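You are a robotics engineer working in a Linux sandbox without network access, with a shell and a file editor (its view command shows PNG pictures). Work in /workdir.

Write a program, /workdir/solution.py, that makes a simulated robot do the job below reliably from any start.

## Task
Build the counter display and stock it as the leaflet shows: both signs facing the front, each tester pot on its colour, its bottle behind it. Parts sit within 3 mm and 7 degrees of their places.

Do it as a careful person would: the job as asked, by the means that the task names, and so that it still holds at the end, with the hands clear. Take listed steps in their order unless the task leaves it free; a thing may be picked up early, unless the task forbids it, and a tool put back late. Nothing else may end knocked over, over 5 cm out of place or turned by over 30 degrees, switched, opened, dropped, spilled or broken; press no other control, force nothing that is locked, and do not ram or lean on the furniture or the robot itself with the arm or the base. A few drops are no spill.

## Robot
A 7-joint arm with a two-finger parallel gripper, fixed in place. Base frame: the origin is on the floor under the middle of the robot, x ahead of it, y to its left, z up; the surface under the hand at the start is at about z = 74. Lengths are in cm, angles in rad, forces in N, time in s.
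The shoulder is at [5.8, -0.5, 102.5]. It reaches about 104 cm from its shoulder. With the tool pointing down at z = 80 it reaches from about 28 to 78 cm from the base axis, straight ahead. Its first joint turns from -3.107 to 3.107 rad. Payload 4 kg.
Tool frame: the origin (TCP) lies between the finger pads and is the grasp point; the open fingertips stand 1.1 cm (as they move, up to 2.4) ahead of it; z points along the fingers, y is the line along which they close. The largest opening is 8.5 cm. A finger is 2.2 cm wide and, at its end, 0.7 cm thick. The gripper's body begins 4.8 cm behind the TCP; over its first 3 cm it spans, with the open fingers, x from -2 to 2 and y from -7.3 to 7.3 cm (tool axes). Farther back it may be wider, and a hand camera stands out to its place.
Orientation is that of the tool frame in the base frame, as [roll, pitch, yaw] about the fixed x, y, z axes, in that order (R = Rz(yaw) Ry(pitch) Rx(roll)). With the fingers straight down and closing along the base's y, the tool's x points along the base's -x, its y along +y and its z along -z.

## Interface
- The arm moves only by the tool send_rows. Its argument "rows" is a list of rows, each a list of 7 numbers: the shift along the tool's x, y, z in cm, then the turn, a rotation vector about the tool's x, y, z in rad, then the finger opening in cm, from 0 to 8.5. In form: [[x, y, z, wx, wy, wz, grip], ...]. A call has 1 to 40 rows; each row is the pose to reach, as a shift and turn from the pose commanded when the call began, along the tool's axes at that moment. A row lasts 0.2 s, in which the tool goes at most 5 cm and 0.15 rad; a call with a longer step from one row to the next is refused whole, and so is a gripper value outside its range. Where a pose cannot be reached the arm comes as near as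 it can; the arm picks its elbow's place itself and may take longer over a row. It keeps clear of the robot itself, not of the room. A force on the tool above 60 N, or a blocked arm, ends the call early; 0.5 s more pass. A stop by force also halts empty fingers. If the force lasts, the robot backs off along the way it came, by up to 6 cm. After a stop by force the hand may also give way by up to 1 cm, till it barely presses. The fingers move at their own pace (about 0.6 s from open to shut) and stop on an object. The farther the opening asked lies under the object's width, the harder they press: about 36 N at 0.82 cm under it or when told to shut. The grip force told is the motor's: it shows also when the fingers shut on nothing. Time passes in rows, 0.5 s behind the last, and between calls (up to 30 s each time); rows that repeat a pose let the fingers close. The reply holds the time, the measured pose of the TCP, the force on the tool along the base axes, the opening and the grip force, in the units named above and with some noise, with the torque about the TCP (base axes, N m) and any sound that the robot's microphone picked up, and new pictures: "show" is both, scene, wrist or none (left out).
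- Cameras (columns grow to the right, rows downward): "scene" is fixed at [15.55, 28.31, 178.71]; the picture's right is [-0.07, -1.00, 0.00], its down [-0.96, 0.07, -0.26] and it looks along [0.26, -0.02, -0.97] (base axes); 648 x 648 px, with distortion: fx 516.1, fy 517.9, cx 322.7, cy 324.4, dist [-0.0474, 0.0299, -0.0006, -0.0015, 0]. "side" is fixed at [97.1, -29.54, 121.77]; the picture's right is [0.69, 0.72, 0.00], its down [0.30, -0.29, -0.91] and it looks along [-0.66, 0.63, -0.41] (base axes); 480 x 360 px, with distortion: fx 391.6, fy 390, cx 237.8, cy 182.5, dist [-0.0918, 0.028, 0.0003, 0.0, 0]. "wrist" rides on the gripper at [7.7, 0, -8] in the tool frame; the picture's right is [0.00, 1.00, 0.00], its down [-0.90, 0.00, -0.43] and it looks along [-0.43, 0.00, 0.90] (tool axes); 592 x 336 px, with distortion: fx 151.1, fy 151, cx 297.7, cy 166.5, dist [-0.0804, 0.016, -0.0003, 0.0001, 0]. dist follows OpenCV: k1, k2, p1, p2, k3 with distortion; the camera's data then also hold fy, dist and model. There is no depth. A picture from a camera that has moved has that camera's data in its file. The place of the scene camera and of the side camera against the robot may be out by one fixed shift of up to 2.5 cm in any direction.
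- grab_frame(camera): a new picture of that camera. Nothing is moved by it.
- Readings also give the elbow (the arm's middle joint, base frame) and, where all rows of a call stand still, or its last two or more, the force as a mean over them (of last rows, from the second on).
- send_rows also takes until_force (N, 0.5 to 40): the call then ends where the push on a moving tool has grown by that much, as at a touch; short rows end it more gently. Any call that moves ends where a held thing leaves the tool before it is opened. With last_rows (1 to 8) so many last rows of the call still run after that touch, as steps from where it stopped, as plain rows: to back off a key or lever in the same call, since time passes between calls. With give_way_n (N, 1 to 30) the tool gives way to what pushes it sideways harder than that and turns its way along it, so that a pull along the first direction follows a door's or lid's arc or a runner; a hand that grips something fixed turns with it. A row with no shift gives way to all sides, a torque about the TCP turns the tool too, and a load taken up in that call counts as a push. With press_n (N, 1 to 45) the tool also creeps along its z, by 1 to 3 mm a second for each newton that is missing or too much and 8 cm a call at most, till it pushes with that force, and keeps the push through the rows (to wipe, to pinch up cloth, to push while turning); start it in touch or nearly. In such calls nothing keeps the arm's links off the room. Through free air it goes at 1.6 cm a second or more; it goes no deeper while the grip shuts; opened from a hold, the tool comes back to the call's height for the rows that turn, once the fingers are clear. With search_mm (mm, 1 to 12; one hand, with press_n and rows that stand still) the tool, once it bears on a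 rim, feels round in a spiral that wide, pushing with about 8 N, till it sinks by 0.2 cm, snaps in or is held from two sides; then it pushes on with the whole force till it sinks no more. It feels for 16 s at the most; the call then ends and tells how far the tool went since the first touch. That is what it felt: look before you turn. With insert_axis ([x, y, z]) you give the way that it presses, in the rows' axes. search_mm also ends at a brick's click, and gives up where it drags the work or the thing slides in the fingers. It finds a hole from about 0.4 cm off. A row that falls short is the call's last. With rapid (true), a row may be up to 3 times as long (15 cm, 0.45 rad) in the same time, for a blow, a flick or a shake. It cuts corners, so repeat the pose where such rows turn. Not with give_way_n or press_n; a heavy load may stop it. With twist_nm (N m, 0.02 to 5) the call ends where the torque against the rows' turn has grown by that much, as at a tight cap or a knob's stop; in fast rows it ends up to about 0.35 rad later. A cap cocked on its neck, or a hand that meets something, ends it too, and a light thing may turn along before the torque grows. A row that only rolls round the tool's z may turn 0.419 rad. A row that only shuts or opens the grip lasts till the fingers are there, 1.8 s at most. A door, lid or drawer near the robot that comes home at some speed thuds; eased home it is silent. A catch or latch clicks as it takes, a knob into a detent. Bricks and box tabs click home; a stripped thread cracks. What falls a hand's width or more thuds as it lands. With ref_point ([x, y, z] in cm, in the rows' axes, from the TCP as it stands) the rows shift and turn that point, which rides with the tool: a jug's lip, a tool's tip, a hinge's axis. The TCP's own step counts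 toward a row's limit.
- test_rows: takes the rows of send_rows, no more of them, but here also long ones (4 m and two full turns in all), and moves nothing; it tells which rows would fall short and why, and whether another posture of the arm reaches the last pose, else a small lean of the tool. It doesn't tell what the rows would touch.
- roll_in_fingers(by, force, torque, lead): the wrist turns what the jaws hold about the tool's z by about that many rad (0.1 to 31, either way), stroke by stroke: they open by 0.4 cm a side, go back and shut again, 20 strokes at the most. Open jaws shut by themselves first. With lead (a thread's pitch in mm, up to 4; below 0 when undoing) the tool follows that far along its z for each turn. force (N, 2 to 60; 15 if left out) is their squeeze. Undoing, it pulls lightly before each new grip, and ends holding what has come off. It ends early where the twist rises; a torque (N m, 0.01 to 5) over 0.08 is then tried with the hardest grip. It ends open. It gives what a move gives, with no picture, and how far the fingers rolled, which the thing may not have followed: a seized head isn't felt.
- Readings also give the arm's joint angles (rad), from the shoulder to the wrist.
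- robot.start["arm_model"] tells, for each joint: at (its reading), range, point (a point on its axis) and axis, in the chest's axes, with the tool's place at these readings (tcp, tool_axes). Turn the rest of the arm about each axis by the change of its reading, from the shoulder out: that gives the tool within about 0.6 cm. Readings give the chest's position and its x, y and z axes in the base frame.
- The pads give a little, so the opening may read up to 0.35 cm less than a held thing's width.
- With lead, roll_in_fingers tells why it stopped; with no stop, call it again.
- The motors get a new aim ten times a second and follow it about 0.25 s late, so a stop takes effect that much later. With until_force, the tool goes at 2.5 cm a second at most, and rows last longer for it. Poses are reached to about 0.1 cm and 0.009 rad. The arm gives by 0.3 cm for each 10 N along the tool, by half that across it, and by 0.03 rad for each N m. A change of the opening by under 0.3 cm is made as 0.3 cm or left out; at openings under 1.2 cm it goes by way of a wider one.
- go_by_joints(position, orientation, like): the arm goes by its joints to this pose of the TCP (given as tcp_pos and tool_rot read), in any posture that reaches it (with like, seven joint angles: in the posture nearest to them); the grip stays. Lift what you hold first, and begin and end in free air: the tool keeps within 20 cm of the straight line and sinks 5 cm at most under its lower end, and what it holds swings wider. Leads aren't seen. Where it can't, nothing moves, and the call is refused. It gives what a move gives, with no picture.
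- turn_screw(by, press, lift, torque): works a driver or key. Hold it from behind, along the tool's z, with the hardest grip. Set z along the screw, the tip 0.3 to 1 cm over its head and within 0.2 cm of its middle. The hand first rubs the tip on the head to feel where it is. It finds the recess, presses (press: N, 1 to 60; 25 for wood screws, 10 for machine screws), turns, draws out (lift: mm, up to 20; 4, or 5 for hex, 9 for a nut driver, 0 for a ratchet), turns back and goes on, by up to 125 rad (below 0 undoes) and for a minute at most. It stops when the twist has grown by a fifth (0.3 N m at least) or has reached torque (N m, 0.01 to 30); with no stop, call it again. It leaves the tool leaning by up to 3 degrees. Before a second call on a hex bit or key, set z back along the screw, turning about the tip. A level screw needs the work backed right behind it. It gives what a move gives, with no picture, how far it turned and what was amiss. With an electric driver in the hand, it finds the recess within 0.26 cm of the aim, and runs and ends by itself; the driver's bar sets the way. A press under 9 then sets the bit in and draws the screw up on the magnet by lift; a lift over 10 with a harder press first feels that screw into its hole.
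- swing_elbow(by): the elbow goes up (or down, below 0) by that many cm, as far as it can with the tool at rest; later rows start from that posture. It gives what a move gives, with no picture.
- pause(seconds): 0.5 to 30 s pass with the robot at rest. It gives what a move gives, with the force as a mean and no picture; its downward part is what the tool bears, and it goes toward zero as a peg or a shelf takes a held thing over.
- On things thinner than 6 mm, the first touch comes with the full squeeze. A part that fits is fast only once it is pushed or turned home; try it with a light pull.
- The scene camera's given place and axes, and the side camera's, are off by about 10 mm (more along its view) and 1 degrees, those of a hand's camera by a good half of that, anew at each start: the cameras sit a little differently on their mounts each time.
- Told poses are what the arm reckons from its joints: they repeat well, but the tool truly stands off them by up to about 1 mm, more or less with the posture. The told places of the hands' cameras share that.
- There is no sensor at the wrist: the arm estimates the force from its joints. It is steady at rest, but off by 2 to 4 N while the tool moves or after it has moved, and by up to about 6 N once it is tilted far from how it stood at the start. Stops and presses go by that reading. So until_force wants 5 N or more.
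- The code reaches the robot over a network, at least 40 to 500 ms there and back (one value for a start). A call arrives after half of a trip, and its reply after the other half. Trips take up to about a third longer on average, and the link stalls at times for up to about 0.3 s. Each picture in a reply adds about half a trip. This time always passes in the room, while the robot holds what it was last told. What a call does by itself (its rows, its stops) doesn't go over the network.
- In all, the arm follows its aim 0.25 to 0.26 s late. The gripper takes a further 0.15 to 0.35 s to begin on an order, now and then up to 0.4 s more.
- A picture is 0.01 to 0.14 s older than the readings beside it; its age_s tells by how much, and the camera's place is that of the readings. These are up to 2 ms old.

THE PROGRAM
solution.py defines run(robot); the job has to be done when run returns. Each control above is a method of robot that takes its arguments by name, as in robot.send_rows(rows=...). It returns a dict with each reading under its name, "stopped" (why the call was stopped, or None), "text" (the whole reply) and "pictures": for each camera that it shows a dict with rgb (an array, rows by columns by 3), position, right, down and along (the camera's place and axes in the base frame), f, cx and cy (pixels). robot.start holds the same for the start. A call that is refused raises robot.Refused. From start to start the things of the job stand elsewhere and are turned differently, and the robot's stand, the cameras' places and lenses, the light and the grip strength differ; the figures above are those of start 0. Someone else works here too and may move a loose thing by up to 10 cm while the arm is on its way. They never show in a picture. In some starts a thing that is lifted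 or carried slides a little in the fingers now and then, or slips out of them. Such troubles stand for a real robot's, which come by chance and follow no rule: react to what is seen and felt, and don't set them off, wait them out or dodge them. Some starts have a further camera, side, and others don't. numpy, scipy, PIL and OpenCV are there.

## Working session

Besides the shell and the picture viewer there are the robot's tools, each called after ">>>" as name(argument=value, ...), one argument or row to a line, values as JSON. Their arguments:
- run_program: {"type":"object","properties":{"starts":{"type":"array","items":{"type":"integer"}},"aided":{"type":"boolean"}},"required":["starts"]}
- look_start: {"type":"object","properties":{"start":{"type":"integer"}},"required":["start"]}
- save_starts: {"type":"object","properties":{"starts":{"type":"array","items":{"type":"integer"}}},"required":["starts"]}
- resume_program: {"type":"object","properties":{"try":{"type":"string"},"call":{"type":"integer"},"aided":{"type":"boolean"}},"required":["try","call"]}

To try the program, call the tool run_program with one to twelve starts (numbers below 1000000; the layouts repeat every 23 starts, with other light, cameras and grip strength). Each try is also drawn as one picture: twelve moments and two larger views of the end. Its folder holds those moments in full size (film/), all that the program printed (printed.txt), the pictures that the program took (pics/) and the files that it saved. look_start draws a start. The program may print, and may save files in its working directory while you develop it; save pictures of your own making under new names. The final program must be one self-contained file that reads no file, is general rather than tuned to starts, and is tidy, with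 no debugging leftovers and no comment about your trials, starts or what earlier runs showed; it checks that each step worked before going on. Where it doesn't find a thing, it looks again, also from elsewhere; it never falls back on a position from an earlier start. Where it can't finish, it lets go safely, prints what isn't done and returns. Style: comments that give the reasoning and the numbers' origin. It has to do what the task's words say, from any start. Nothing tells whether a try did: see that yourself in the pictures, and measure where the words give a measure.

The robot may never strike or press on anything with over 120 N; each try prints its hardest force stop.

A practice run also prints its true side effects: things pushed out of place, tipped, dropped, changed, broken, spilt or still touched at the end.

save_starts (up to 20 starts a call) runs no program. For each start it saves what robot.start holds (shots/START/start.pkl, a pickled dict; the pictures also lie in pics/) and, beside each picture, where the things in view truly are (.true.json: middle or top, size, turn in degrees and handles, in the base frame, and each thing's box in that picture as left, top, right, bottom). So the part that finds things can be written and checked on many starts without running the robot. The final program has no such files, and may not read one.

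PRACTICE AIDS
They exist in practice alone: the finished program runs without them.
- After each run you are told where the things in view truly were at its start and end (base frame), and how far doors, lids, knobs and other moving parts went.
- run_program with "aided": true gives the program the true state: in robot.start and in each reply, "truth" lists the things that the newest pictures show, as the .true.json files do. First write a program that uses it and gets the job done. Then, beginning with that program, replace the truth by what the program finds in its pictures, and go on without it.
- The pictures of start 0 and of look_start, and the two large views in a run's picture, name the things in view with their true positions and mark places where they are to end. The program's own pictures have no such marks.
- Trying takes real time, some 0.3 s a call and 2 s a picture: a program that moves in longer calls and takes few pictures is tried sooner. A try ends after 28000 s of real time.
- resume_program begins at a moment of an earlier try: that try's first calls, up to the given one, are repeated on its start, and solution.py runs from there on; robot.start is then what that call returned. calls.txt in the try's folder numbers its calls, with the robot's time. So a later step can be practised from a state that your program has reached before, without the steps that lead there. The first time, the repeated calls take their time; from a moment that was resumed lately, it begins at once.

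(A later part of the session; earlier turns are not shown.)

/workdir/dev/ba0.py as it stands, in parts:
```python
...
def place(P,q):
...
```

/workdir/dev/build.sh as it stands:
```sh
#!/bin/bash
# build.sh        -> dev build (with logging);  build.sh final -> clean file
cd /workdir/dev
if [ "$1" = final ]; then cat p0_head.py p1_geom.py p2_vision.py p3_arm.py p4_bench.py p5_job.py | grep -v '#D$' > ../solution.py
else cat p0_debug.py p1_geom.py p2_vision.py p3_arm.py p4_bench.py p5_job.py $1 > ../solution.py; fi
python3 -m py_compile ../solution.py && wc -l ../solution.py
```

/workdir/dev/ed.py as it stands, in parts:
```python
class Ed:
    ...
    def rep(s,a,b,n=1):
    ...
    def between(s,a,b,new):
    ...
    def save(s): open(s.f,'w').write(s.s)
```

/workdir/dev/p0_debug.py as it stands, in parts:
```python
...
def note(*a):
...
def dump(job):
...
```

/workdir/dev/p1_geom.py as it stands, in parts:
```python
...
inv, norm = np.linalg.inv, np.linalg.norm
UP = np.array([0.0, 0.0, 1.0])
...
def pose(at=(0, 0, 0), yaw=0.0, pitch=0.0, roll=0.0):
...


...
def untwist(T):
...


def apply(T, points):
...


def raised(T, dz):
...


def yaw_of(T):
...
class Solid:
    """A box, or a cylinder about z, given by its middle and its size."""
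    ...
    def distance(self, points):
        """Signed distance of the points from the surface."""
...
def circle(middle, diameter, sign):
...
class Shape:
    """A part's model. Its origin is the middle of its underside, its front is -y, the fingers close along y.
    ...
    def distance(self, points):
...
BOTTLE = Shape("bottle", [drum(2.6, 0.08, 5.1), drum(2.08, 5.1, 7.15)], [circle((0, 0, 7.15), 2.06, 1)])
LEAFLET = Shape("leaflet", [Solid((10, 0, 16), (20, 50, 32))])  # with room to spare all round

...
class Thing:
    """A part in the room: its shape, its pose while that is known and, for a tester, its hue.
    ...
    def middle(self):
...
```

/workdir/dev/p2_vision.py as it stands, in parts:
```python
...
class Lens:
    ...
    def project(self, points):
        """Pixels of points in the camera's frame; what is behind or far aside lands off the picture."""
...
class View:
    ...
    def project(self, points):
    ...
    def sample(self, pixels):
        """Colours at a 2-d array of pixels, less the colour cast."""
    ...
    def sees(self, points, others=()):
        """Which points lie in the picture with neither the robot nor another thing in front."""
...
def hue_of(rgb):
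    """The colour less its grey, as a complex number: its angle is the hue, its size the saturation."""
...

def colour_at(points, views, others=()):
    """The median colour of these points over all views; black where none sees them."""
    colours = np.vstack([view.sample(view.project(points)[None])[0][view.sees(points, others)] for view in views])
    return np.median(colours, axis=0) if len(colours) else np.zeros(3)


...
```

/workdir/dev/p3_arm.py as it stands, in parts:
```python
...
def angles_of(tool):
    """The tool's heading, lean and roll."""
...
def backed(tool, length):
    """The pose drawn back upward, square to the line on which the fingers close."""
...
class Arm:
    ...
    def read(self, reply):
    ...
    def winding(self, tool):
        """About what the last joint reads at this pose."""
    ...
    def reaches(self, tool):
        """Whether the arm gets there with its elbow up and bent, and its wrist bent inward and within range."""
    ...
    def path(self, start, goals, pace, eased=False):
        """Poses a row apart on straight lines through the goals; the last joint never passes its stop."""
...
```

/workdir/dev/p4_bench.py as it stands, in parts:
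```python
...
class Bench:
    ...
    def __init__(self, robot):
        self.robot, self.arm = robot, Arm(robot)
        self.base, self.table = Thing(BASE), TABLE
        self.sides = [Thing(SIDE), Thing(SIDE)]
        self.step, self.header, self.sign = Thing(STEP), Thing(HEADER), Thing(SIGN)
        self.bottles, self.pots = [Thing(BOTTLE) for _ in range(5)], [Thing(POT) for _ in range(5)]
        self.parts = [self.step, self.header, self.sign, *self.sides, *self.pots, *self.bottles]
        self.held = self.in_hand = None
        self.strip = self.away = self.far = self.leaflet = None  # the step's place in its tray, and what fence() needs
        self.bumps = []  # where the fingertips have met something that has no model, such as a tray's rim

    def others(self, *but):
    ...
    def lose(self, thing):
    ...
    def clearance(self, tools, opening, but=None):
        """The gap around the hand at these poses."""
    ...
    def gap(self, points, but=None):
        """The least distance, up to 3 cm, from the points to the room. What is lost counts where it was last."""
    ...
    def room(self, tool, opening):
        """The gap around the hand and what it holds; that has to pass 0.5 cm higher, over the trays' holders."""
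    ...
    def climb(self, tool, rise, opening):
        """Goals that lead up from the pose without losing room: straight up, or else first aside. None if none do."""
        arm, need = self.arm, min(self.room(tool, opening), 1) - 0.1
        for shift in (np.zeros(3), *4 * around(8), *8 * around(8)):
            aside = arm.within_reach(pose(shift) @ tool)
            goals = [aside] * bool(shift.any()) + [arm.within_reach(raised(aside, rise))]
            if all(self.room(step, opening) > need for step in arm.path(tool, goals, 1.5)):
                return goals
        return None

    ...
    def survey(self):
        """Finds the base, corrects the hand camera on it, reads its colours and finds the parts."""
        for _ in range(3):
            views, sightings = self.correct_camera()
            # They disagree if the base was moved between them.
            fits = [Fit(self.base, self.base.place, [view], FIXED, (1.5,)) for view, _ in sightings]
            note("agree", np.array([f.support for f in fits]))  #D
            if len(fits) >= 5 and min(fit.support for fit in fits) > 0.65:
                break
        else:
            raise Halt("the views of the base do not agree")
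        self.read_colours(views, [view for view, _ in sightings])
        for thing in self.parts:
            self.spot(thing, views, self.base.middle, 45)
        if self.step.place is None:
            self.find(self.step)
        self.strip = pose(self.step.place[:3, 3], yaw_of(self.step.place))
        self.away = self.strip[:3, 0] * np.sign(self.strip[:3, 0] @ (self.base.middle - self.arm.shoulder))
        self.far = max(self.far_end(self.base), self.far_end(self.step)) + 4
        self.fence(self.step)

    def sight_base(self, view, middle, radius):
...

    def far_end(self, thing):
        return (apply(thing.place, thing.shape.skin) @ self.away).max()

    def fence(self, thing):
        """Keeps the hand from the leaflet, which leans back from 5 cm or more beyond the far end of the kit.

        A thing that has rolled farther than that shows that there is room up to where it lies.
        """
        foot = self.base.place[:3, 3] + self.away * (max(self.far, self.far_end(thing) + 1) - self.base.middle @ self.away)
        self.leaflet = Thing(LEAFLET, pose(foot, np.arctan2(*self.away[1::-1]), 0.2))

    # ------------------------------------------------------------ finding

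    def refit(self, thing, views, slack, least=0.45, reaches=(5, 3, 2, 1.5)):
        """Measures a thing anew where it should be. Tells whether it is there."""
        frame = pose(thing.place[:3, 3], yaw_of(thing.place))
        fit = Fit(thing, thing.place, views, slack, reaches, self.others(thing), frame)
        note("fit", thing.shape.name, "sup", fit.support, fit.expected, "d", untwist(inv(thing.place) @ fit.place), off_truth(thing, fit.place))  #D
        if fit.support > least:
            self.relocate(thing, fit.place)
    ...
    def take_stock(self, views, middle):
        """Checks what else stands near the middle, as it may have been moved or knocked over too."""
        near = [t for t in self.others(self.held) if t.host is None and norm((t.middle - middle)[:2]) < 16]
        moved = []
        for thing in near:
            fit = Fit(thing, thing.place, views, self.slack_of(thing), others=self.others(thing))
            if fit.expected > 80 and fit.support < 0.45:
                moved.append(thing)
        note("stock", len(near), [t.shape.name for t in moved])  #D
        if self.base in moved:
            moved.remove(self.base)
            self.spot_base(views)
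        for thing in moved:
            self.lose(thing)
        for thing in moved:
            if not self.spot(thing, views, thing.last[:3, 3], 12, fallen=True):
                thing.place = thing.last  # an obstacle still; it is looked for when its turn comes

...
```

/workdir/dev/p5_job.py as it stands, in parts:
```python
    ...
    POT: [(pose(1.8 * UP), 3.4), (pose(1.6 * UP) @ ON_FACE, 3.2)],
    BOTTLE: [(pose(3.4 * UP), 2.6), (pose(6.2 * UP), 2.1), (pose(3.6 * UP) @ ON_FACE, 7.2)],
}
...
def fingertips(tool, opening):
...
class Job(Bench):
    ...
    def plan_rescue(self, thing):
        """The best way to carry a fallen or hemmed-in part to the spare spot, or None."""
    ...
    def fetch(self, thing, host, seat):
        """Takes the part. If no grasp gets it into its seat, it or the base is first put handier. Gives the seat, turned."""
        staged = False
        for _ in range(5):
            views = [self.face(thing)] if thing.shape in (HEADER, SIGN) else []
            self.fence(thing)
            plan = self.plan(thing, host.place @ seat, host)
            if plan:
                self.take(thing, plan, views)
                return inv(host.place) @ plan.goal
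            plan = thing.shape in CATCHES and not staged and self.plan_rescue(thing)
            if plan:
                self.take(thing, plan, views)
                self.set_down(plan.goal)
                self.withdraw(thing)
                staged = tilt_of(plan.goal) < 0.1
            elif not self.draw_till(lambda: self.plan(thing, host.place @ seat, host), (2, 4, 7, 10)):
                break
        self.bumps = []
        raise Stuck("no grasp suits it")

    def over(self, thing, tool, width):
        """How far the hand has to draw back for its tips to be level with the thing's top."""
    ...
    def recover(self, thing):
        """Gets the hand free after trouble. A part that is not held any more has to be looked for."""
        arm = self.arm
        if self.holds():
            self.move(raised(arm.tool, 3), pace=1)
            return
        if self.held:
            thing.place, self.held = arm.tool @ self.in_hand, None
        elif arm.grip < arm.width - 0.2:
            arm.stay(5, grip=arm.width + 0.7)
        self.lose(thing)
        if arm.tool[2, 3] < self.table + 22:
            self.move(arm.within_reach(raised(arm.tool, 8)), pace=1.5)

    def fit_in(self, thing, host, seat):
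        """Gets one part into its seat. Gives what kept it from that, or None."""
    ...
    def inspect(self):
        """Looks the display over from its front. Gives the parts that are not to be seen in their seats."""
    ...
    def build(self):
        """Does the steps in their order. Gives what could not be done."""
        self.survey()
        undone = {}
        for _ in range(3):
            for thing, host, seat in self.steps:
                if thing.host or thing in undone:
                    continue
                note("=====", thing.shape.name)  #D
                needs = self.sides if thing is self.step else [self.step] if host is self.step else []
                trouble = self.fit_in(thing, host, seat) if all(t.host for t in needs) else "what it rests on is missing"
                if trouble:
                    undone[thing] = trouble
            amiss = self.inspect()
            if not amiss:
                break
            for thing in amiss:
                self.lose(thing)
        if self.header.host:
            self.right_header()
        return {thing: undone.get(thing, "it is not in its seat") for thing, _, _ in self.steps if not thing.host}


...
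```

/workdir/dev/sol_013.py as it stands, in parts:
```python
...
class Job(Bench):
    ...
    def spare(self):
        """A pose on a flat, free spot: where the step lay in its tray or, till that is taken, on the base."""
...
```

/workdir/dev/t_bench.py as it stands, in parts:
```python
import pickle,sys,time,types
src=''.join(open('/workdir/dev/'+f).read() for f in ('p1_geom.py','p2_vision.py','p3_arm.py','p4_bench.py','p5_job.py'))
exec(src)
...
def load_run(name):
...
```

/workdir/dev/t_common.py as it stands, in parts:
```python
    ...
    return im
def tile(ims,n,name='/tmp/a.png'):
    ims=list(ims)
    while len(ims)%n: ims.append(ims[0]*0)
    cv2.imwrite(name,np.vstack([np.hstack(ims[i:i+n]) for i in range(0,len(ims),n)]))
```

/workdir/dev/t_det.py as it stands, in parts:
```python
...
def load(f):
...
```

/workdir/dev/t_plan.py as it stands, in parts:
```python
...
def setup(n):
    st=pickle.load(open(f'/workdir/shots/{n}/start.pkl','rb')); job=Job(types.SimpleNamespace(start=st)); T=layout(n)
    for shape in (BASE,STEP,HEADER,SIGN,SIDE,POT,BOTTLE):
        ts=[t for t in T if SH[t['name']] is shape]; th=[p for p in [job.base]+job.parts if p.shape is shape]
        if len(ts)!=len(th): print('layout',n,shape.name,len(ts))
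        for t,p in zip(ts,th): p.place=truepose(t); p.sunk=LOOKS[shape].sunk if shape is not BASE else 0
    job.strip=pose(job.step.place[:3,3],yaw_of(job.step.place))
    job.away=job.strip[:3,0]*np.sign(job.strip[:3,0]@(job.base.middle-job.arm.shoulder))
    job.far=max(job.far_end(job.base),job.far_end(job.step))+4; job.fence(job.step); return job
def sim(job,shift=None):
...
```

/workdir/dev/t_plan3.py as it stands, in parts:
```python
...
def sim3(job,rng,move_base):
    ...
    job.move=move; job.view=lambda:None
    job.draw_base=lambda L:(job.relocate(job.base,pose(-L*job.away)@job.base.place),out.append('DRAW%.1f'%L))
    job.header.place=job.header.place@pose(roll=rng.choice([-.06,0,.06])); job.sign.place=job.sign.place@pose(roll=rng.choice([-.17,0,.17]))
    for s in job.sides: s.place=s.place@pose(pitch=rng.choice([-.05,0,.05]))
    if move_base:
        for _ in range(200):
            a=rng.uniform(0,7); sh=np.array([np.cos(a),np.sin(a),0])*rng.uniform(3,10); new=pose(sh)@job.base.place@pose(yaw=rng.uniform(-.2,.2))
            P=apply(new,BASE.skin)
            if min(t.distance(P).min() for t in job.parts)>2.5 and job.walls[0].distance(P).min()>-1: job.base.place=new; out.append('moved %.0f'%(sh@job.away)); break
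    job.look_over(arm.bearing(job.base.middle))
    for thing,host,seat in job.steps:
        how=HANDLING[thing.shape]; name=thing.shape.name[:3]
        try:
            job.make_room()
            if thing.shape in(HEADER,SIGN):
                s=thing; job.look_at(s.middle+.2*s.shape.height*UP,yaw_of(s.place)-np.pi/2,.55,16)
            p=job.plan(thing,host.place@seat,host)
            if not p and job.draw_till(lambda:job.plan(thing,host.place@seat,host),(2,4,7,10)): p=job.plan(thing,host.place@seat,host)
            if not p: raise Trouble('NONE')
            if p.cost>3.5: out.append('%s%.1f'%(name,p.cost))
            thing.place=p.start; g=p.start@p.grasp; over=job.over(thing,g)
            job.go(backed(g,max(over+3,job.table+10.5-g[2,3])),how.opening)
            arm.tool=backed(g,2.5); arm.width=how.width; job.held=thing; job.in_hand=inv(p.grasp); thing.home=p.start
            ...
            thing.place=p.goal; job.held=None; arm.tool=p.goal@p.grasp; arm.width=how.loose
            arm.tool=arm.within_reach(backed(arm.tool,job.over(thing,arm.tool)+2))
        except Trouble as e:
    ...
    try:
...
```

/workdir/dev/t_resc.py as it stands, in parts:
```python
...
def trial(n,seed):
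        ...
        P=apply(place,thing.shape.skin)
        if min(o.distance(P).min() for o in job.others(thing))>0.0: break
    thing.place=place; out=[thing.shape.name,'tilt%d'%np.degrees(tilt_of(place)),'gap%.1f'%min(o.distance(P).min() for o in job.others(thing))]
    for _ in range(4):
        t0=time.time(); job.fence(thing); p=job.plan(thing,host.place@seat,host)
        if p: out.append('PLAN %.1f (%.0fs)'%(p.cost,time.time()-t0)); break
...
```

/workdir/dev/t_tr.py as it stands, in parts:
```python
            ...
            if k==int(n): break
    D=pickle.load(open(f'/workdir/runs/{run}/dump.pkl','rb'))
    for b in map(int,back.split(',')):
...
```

```bash
cd /workdir/dev; export OMP_NUM_THREADS=1
cat > t_r3.py <<'E'
from t_plan import *
run,idx,k=sys.argv[1],int(sys.argv[2]),int(sys.argv[3])
n=int(run.split('start')[1]); D=pickle.load(open(f'/workdir/runs/{run}/dump.pkl','rb'))
job=setup(n%23)
for thing,host,seat in job.steps[:k]:
    thing.home=thing.place; thing.place=host.place@seat; thing.host=host
thing=job.steps[k][0]; thing.place=D['things'][job.parts.index(thing)][1]; thing.sunk=0
job.fence(thing)
print(thing.shape.name,thing.middle,'axis',thing.place[:3,2],'in base',apply(inv(job.base.place),thing.middle),(inv(job.base.place)@thing.place)[:3,2],'away',job.away,'far',job.far,job.far_end(thing))
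P=apply(thing.place,thing.shape.skin)
print([(o.shape.name,round(o.distance(P).min(),1)) for o in job.others(thing) if o.distance(P).min()<6])
orig=job.approach
def ap(th,how,start,tool):
    r=orig(th,how,start,tool); arm=job.arm
    tips=np.vstack([fingertips(tool,o) for o in(how.width,how.opening)])
    print('w',how.width,'ang',angles_of(tool).round(2),'tipgap %.2f'%job.gap(tips,th),'reach',arm.reaches(tool),'wind %.1f'%arm.winding(tool),'clr',[round(job.clearance([backed(tool,l)],how.opening,th),1) for l in(0,4,8)],'cost %.1f'%r.cost)
    return r
if idx: job.approach=ap
print(job.plan_rescue(thing))
E
python3 t_r3.py 018_start25 1 4 | awk 'NR<3||NR%2==0' | cut -c1-200; python3 t_r3.py 018_start27 1 11 | awk 'NR<3||NR%2==0' | cut -c1-200
```

```text
bottle [65.357 21.695 75.305] axis [-0.907 -0.42   0.033] in base [16.803  5.34   1.305] [-0.344 -0.938  0.033] away [0.707 0.707 0.   ] far 76.77773080412749 65.27582674633943
[('base', np.float64(0.1)), ('step', np.float64(4.0)), ('side', np.float64(1.4)), ('pot', np.float64(5.8))]
w 2.6 ang [-2.71  0.3  -0.  ] tipgap -0.32 reach True wind -3.1 clr [np.float64(-0.8), np.float64(-0.6), np.float64(0.1)] cost inf
w 2.6 ang [-2.71  0.55 -0.  ] tipgap -0.14 reach False wind -3.0 clr [np.float64(-0.8), np.float64(-0.6), np.float64(0.4)] cost inf
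w 2.6 ang [-2.71  0.8  -0.  ] tipgap -0.05 reach False wind -3.0 clr [np.float64(-0.7), np.float64(-0.7), np.float64(0.3)] cost inf
w 2.6 ang [ 0.43  0.   -0.  ] tipgap -0.46 reach True wind 0.1 clr [np.float64(-0.6), np.float64(-0.7), np.float64(0.2)] cost inf
w 2.6 ang [ 0.43 -0.3  -0.  ] tipgap -0.32 reach True wind 0.1 clr [np.float64(-0.8), np.float64(-0.6), np.float64(0.1)] cost inf
w 2.6 ang [ 0.43 -0.55 -0.  ] tipgap -0.14 reach False wind 0.1 clr [np.float64(-0.8), np.float64(-0.6), np.float64(0.4)] cost inf
w 2.6 ang [ 0.43 -0.8  -0.  ] tipgap -0.05 reach False wind 0.1 clr [np.float64(-0.7), np.float64(-0.7), np.float64(0.3)] cost inf
w 2.1 ang [-2.71  0.3  -0.  ] tipgap -0.38 reach True wind -3.0 clr [np.float64(-0.7), np.float64(-0.7), np.float64(0.7)] cost inf
w 2.1 ang [-2.71  0.55 -0.  ] tipgap -0.36 reach False wind -3.0 clr [np.float64(-0.9), np.float64(-0.5), np.float64(0.5)] cost inf
w 2.1 ang [-2.71  0.8  -0.  ] tipgap -0.12 reach False wind -3.0 clr [np.float64(-0.8), np.float64(-0.6), np.float64(0.4)] cost inf
w 2.1 ang [ 0.43  0.   -0.  ] tipgap -0.68 reach True wind 0.1 clr [np.float64(-0.7), np.float64(-0.6), np.float64(0.2)] cost inf
w 2.1 ang [ 0.43 -0.3  -0.  ] tipgap -0.38 reach True wind 0.1 clr [np.float64(-0.7), np.float64(-0.7), np.float64(0.7)] cost inf
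w 2.1 ang [ 0.43 -0.55 -0.  ] tipgap -0.36 reach False wind 0.1 clr [np.float64(-0.9), np.float64(-0.5), np.float64(0.5)] cost inf
w 2.1 ang [ 0.43 -0.8  -0.  ] tipgap -0.12 reach False wind 0.1 clr [np.float64(-0.8), np.float64(-0.6), np.float64(0.4)] cost inf
w 7.2 ang [-1.15  0.3  -0.03] tipgap -0.40 reach True wind -1.4 clr [np.float64(-0.4), np.float64(0.3), np.float64(1.6)] cost inf
w 7.2 ang [-1.16  0.55 -0.04] tipgap -0.46 reach True wind -1.3 clr [np.float64(-0.1), np.float64(0.5), np.float64(1.7)] cost inf
w 7.2 ang [-1.17  0.8  -0.05] tipgap -0.18 reach True wind -1.2 clr [np.float64(-0.6), np.float64(0.4), np.float64(1.6)] cost inf
w 7.2 ang [ 2.   -0.    0.03] tipgap -0.43 reach True wind 1.6 clr [np.float64(-0.5), np.float64(0.1), np.float64(0.3)] cost inf
w 7.2 ang [ 1.99 -0.3   0.03] tipgap -0.40 reach True wind 1.8 clr [np.float64(-0.4), np.float64(0.2), np.float64(1.2)] cost inf
w 7.2 ang [ 1.98 -0.55  0.04] tipgap -0.46 reach True wind 1.9 clr [np.float64(-0.1), np.float64(0.5), np.float64(1.7)] cost inf
w 7.2 ang [ 1.97 -0.8   0.05] tipgap -0.18 reach True wind 1.9 clr [np.float64(-1.1), np.float64(0.4), np.float64(1.6)] cost inf
pot [60.795 40.842 75.743] axis [-0.629  0.777  0.025] in base [-11.323 -19.035   1.743] [ 0.999 -0.036  0.025] away [0.719 0.695 0.   ] far 69.15389231288242 73.9253966942842
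[]
w 3.4 ang [ 2.25  0.3  -0.  ] tipgap -0.10 reach True wind 1.5 clr [np.float64(-2.2), np.float64(-1.4), np.float64(-0.6)] cost inf
w 3.4 ang [ 2.25  0.55 -0.  ] tipgap -0.11 reach True wind 1.4 clr [np.float64(-2.6), np.float64(-1.8), np.float64(-1.0)] cost inf
w 3.4 ang [ 2.25  0.8  -0.  ] tipgap -0.11 reach True wind 1.3 clr [np.float64(-3.0), np.float64(-2.2), np.float64(-1.4)] cost inf
w 3.4 ang [-0.89 -0.   -0.  ] tipgap -0.06 reach True wind -1.5 clr [np.float64(-1.8), np.float64(-1.0), np.float64(-0.2)] cost inf
w 3.4 ang [-0.89 -0.3  -0.  ] tipgap -0.10 reach True wind -1.7 clr [np.float64(-2.2), np.float64(-1.4), np.float64(-0.6)] cost inf
w 3.4 ang [-0.89 -0.55 -0.  ] tipgap -0.11 reach True wind -1.8 clr [np.float64(-2.6), np.float64(-1.8), np.float64(-1.0)] cost inf
w 3.4 ang [-0.89 -0.8  -0.  ] tipgap -0.11 reach True wind -1.9 clr [np.float64(-3.0), np.float64(-2.2), np.float64(-1.4)] cost inf
w 3.2 ang [-2.47  0.3  -0.03] tipgap 0.60 reach True wind -3.1 clr [np.float64(0.7), np.float64(2.4), 3.0] cost inf
w 3.2 ang [-2.48  0.55 -0.03] tipgap 0.43 reach False wind -3.1 clr [np.float64(0.5), np.float64(2.4), 3.0] cost inf
w 3.2 ang [-2.49  0.8  -0.04] tipgap 0.34 reach False wind -3.1 clr [np.float64(-1.0), np.float64(1.2), 3.0] cost inf
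w 3.2 ang [ 0.68 -0.    0.02] tipgap 0.89 reach True wind 0.0 clr [np.float64(-5.2), np.float64(-4.4), np.float64(-3.6)] cost inf
w 3.2 ang [ 0.67 -0.3   0.03] tipgap 0.60 reach True wind 0.0 clr [np.float64(-1.5), np.float64(-0.7), np.float64(0.1)] cost inf
w 3.2 ang [ 0.66 -0.55  0.03] tipgap 0.43 reach False wind 0.0 clr [np.float64(0.5), np.float64(2.4), 3.0] cost inf
w 3.2 ang [ 0.65 -0.8   0.04] tipgap 0.34 reach False wind 0.0 clr [np.float64(0.4), np.float64(2.5), 3.0] cost inf
```

```bash
cd /workdir/dev; export OMP_NUM_THREADS=1
cat > t_leaf.py <<'E'
from t_plan import *
ims=[]
for run in sys.argv[1:]:
    n=int(run.split('start')[1]); V,D=load_run(run); job=setup(n%23)
    s=np.arange(-8,30,.2); l=np.arange(-40,40,.2)
    side=np.cross(UP,job.away); foot=job.base.place[:3,3]+job.away*(job.far-4-job.base.middle@job.away); foot[2]=74
    G=foot+s[::-1,None,None]*job.away+l[None,::-1,None]*side
    tot=0;w=1e-3
    for v in V[:5]:
        f=v.sees(G)[...,None]; tot=tot+f*v.sample(v.project(G)); w=w+f
    im=np.clip(tot/w,0,255).astype(np.uint8)[...,::-1].copy(); cv2.line(im,(0,150),(30,150),(0,0,255)); cv2.line(im,(0,130),(30,130),(0,255,0)); cv2.putText(im,run,(5,185),0,.5,(0,0,255),1); ims.append(im)
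while len(ims)%3: ims.append(0*im)
cv2.imwrite('/tmp/a.png',np.vstack([np.hstack(ims[i:i+3]) for i in range(0,len(ims),3)]))
E
ls ../runs | awk -F_ '$1>=14' | tr '\n' ' '; python3 t_leaf.py 018_start23 018_start24 018_start25 018_start27 016_start14 016_start19 016_start20 016_start21 016_start22 016_start5 015_start7 015_start16
```

```text
014_start13 015_start14 015_start16 015_start17 015_start18 015_start19 015_start7 016_start14 016_start19 016_start20 016_start21 016_start22 016_start5 017_start23 017_start24 017_start25 017_start27 018_start23 018_start24 018_start25 018_start27 
```

View /tmp/a.png

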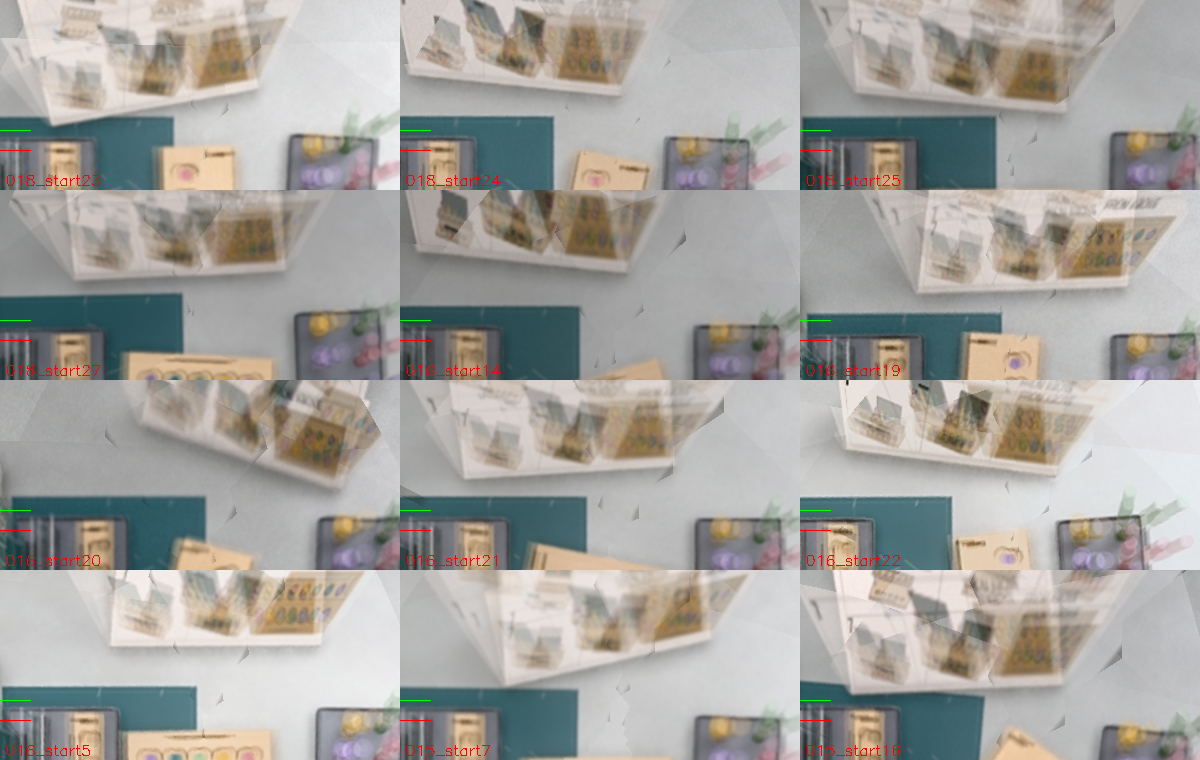

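```bash
cd /workdir/dev; export OMP_NUM_THREADS=1
cat > t_leaf2.py <<'E'
from t_plan import *
def foot_line(views, frame):
    cell=0.25
    ground=apply(frame,np.stack(np.meshgrid(np.arange(0,30,cell),np.arange(-50,50,cell),[0]),-1)[:,:,0])
    total,weight=0,0.5
    for view in views:
        rgb=view.sample(view.project(ground))
        free=cv2.resize(view.sees(ground[::4,::4]).astype(np.float32),ground.shape[1::-1])
        rise=gaussian_filter1d(np.log(rgb[...,0]+30),1.5,axis=1,order=1)/cell
        grey=np.roll(abs(hue_of(rgb))<0.15,5,axis=1)
        total=total+free*grey*np.tanh(rise/0.1); weight=weight+free
    ev=(total/weight).astype(np.float32); best=[]
    for yaw in np.arange(-.6,.6,.015):
        st=np.zeros((171,171),np.float32); d=84*np.array([-np.sin(yaw),np.cos(yaw)])
        cv2.line(st,np.int32(np.round(85-d)),np.int32(np.round(85+d)),1)
        sc=cv2.filter2D(ev,-1,st/st.sum(),borderType=0); k=np.unravel_index(sc.argmax(),sc.shape); best.append((sc[k],yaw,k))
    s,yaw,k=max(best)
    return s,pose(ground[k],yaw_of(frame)+yaw),ground
ims=[]
for run in sys.argv[1:]:
    n=int(run.split('start')[1])
    try: V,D=load_run(run)
    except Exception: continue
    job=setup(n%23)
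    foot=job.base.place[:3,3]+job.away*(job.far-4-job.base.middle@job.away); foot[2]=74
    frame=pose(foot,np.arctan2(*job.away[1::-1])); t0=time.time()
    s,P,G=foot_line(V[:5],frame); dt=time.time()-t0
    tot=0;w=1e-3
    for v in V[:5]:
        f=v.sees(G[::2,::2])[...,None]; tot=tot+f*v.sample(v.project(G[::2,::2])); w=w+f
    im=np.clip(tot/w,0,255).astype(np.uint8)[...,::-1].copy()
    for e in apply(inv(frame)@P,[(0,y,0) for y in(-21,-10,0,10,21)]): cv2.circle(im,(int(e[0]*2),int((e[1]+50)*2)),1,(0,0,255),-1)
    im=im.transpose(1,0,2)[::-1,::-1].copy(); cv2.putText(im,run[1:3]+'/%d %.2f'%(n,s),(2,56),0,.4,(255,0,0),1); ims.append(im)
print(dt)
while len(ims)%6: ims.append(0*im)
cv2.imwrite('/tmp/a.png',np.vstack([np.hstack(ims[i:i+6]) for i in range(0,len(ims),6)]))
E
timeout 560 python3 t_leaf2.py $(ls ../runs | awk -F_ '$1>=9 && $1!=17')
```

```text
0.3844161033630371
```

View /tmp/a.png

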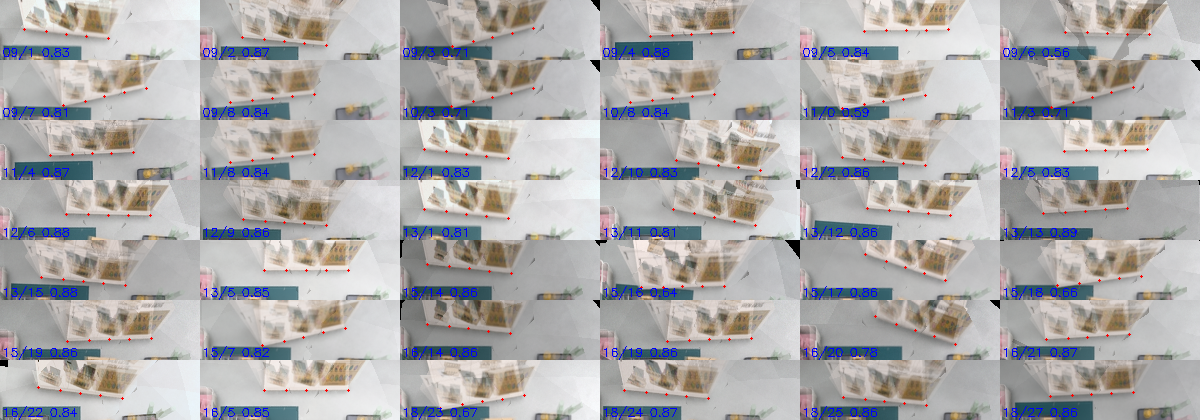

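```bash
cd /workdir/dev; export OMP_NUM_THREADS=1
sed -n '1,18p' t_leaf2.py > t_leaf3.py; cat >> t_leaf3.py <<'E'
ims=[]
for run in sys.argv[1:]:
    n=int(run.split('start')[1]); V,D=load_run(run); job=setup(n%23)
    foot=job.base.place[:3,3]+job.away*(job.far-4-job.base.middle@job.away); foot[2]=74
    s,P,G=foot_line(V[:5],pose(foot,np.arctan2(*job.away[1::-1])))
    res=[]
    for lean in np.arange(0,1,.04):
      for off in (0,.5,1,1.5,2):
        g=apply(P@pose((off,0,0),0,lean),np.stack(np.meshgrid([0],np.arange(20,-20,-.4),np.arange(22,2,-.4)),-1)[:,0].transpose(1,0,2))
        S=np.array([np.where(v.sees(g),v.sample(v.project(g)).mean(-1),np.nan) for v in V[:10]])
        S=S/np.nanmean(S,axis=(1,2),keepdims=True)
        res.append((np.nanmean(np.nanstd(S,0)),lean,off))
    _,lean,off=min(res); print(run,lean,off)
    g=apply(P@pose((off,0,0),0,lean),np.stack(np.meshgrid([0],np.arange(30,-30,-.2),np.arange(40,-2,-.2)),-1)[:,0].transpose(1,0,2))
    S=np.array([np.where(v.sees(g)[...,None],v.sample(v.project(g)),np.nan) for v in V[:10]])
    ims.append(np.nan_to_num(np.nanmedian(S,0)).clip(0,255).astype(np.uint8)[...,::-1])
cv2.imwrite('/tmp/a.png',np.hstack(ims))
E
python3 -W ignore t_leaf3.py 018_start23 018_start27 016_start20 016_start5
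```

```text
018_start23 0.4 0
018_start27 0.48 0
016_start20 0.44 0
016_start5 0.48 0
```

View /tmp/a.png

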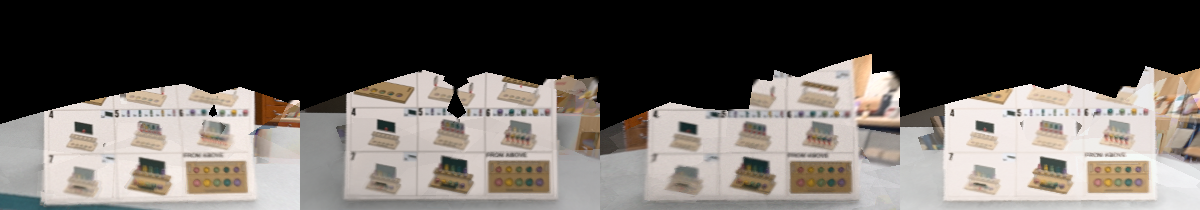

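```bash
cd /workdir/dev; export OMP_NUM_THREADS=1
python3 - <<'E'
from ed import Ed
e=Ed('p1_geom.py')
e.rep('''LEAFLET = Shape("leaflet", [Solid((10, 0, 16), (20, 50, 32))])  # with room to spare all round''',
'''# An A3 board that leans back by about 0.45 rad. Its origin is the middle of its foot line; it has 1 to 3 cm to spare.
LEAFLET = Shape("leaflet", [Solid((9, 0, 16), (20, 48, 34))])''')
e.save()
e=Ed('p2_vision.py')
e.rep('''def colour_at(''','''def foot_line(views, frame, length):
    """The pose and score (1 at best) of the clearest line ahead of the frame where a grey shadow ends at something bright."""
    cell = 0.25
    ground = apply(frame, np.stack(np.meshgrid(np.arange(0, 30, cell), np.arange(-50, 50, cell), 0), -1)[:, :, 0])
    total, weight = 0, 0.5
    for view in views:
        rgb = view.sample(view.project(ground))
        free = cv2.resize(view.sees(ground[::4, ::4]).astype(np.float32), ground.shape[1::-1])
        rise = gaussian_filter1d(np.log(rgb[..., 0].clip(0) + 30), 1.5, axis=1, order=1) / cell
        grey = np.roll(abs(hue_of(rgb)) < 0.15, 5, axis=1)  # the edge of a coloured mat does not count
        total, weight = total + free * grey * np.tanh(rise / 0.1), weight + free
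    evidence, half, found = (total / weight).astype(np.float32), int(length / 2 / cell), []
    for yaw in np.arange(-0.6, 0.6, 0.015):
        stencil, end = np.zeros((2 * half + 1,) * 2, np.float32), half * np.array([-np.sin(yaw), np.cos(yaw)])
        cv2.line(stencil, np.int32(np.round(half - end)), np.int32(np.round(half + end)), 1)
        score = cv2.filter2D(evidence, -1, stencil / stencil.sum(), borderType=0)
        found.append((pose(ground.reshape(-1, 3)[score.argmax()], yaw_of(frame) + yaw), score.max()))
    return max(found, key=lambda pair: pair[1])


def colour_at(''')
e.save()
e=Ed('p4_bench.py')
e.rep('''        self.strip = self.away = self.far = self.leaflet = None  # the step's place in its tray, and what fence() needs
''','''        self.leaflet = None
        self.strip = self.away = None  # the step's place in its tray; the way along the trays, away from the robot
''')
e.rep('''        self.far = max(self.far_end(self.base), self.far_end(self.step)) + 4
        self.fence(self.step)
''','''        self.find_leaflet(views)
''')
e.between('''    def far_end(self, thing):''','''    # ------------------------------------------------------------ finding''','''    def find_leaflet(self, views):
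        """The leaflet stands beyond the kit. If its foot is not clearly seen, all from 4 cm beyond the kit is kept clear of."""
        far = max((apply(t.place, t.shape.skin) @ self.away).max() for t in (self.base, self.step))
        edge = pose(self.base.place[:3, 3] + (far - self.base.middle @ self.away) * self.away, np.arctan2(*self.away[1::-1]))
        foot, score = foot_line(views, edge, 42)
        note("leaflet", score, untwist(inv(edge) @ foot))  #D
        self.leaflet = Thing(LEAFLET, (foot if score > 0.45 else edge @ pose((5, 0, 0))) @ pose(pitch=0.33))

''')
e.rep('''            if all(self.room(step, opening) > need for step in arm.path(tool, goals, 1.5)):''',
'''            if arm.reaches(goals[-1]) and all(self.room(step, opening) > need for step in arm.path(tool, goals, 1.5)):''')
e.rep('''        near = [t for t in self.others(self.held) if t.host is None and norm((t.middle - middle)[:2]) < 16]''',
'''        loose = [t for t in self.others(self.held) if t.host is None or t.hue is not None]
        near = [t for t in loose if norm((t.middle - middle)[:2]) < 16]''')
e.save()
e=Ed('p5_job.py')
e.rep('''            self.fence(thing)
''','')
e.rep('''    BOTTLE: [(pose(3.4 * UP), 2.6), (pose(6.2 * UP), 2.1),''','''    BOTTLE: [(pose(3.4 * UP), 2.6), (pose(1.2 * UP), 2.6), (pose(6.2 * UP), 2.1),''')
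e.rep('''            thing.place, self.held = arm.tool @ self.in_hand, None
''','''            place = arm.tool @ self.in_hand
            thing.place, self.held = raised(place, self.table - place[2, 3]), None
''')
e.between('''        undone = {}
        for _ in range(3):''','''        if self.header.host:''','''        undone = {}
        for _ in range(3):
            for thing, host, seat in self.steps:
                if not thing.host:
                    note("=====", thing.shape.name)  #D
                    needs = self.sides if thing is self.step else [self.step] if host is self.step else []
                    undone[thing] = self.fit_in(thing, host, seat) if all(t.host for t in needs) else "what it rests on is missing"
            for thing in self.inspect():
                self.lose(thing)
            if all(thing.host for thing in self.parts):
                break
''')
e.rep('''undone.get(thing, "it is not in its seat")''','''undone[thing] or "it has left its seat"''')
e.save()
s=open('t_plan.py').read()
s=s.replace("job.far=max(job.far_end(job.base),job.far_end(job.step))+4; job.fence(job.step); return job","""
    job.far=max((apply(t.place,t.shape.skin)@job.away).max() for t in (job.base,job.step))+4
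    runs=[r for r in sorted(glob.glob('/workdir/runs/01*_start*/dump.pkl')) if int(r.split('start')[1].split('/')[0])%23==n]
    job.find_leaflet(load_run(runs[-1].split('/')[3])[0][:5] if runs else load_run('009_start%d'%n)[0][:5]); return job""").replace("    \n    job.far","    job.far")
open('t_plan.py','w').write(s)
s=open('t_resc.py').read().replace("job.fence(thing); ",""); s=s.replace("if min(o.distance(P).min() for o in job.others(thing))>0.0","if min(o.distance(P).min() for o in job.others(thing)+[job.leaflet])>0.0"); open('t_resc.py','w').write(s)
s=open('t_r3.py').read().replace("job.fence(thing)\n","").replace(",job.far_end(thing)",""); open('t_r3.py','w').write(s)
s=open('t_plan3.py').read().replace("job.walls[0].distance(P).min()>-1","job.leaflet.distance(P).min()>0").replace("job.over(thing,g)","job.over(thing,g,how.width)").replace("job.over(thing,arm.tool)","job.over(thing,arm.tool,arm.width)"); open('t_plan3.py','w').write(s)
E
python3 t_r3.py 018_start25 0 4 | tail -12 | head -1 | cut -c1-150;  python3 t_r3.py 018_start27 0 11 | grep Plan | cut -c1-150
(timeout 560 python3 t_plan3.py 0 0 0 2 4 6 8 10 12 14 16 18 20 22 > /tmp/o1.txt &  timeout 560 python3 t_plan3.py 0 0 1 3 5 7 9 11 13 15 17 19 21 > /tmp/o2.txt; wait); cat /tmp/o1.txt /tmp/o2.txt | sort -n
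```

```text
bottle [65.357 21.695 75.305] axis [-0.907 -0.42   0.033] in base [16.803  5.34   1.305] [-0.344 -0.938  0.033] away [0.707 0.707 0.   ] far 76.777730
Plan(cost=np.float64(1.2101685284675208), how=Handling(width=3.4, opening=4.6, loose=4.1, low=1.4, headings=[0], turns=[array([[1., 0., 0., 0.],
0  rooms bot1.1 -1.2 -1.2 rows 1157 53s
1  rooms bot1.1 -1.2 bot1.2 rows 1159 57s
2  rooms bot0.7 -0.8 bot1.1 rows 931 38s
3 DRAW3.8 rooms bot0.7 bot0.7 -0.8 rows 825 33s
4  rooms bot1.1 bot1.1 -1.2 rows 740 36s
5  rooms bot1.1 -1.2 -1.2 rows 842 36s
6  rooms -0.6 bot0.8 bot1.1 rows 1091 54s
7  rooms bot1.1 -1.2 -1.2 rows 806 37s
8  rooms -0.6 bot0.8 bot0.9 rows 1018 42s
9  rooms bot1.1 -1.2 -1.2 rows 563 32s
10  rooms bot1.1 bot1.1 -1.2 rows 620 27s
11  rooms bot1.1 -1.2 -1.2 rows 1082 47s
12  rooms bot0.7 bot1.1 bot1.1 rows 854 37s
13  rooms bot1.1 -1.2 bot1.2 rows 1012 49s
14  rooms bot1.1 -1.2 -1.2 rows 926 36s
15  rooms bot1.1 bot1.2 bot1.2 rows 975 46s
16  rooms bot1.1 -1.2 -1.2 rows 658 23s
17  rooms bot1.1 -1.2 -1.2 rows 1017 46s
18  rooms bot1.1 -1.2 -1.2 rows 675 25s
19  rooms bot1.1 -1.2 -1.2 rows 651 27s
20  rooms bot1.1 bot1.1 -1.2 rows 590 27s
21  rooms bot0.7 bot0.7 -0.8 rows 825 37s
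22  rooms bot1.1 -1.2 -1.2 rows 604 27s
```

```bash
cd /workdir/dev; export OMP_NUM_THREADS=1; python3 t_r3.py 018_start25 0 4 | grep Plan | cut -c1-110; timeout 400 python3 t_resc.py 24 120 | grep -E "NONE" | cut -c1-200; ./build.sh x_drop.py
```

```text
17 bottle tilt89 gap0.1 NONE (0s) at [67.2 18.  75.6] leaf 21.3 base 15.8
7 pot tilt89 gap0.2 NONE (1s) at [46.7 13.9 76.1] leaf 37.1 base 2.4
10 bottle tilt89 gap5.9 NONE (0s) at [89.4 18.4 75.6] leaf 8.7 base 30.8
8 side tilt89 gap2.5 NONE (0s) at [21.  79.2 74.8] leaf 11.8 base 30.4
3 bottle tilt89 gap0.3 NONE (0s) at [75.3 34.8 75.6] leaf 13.4 base 4.0
1695 ../solution.py
```

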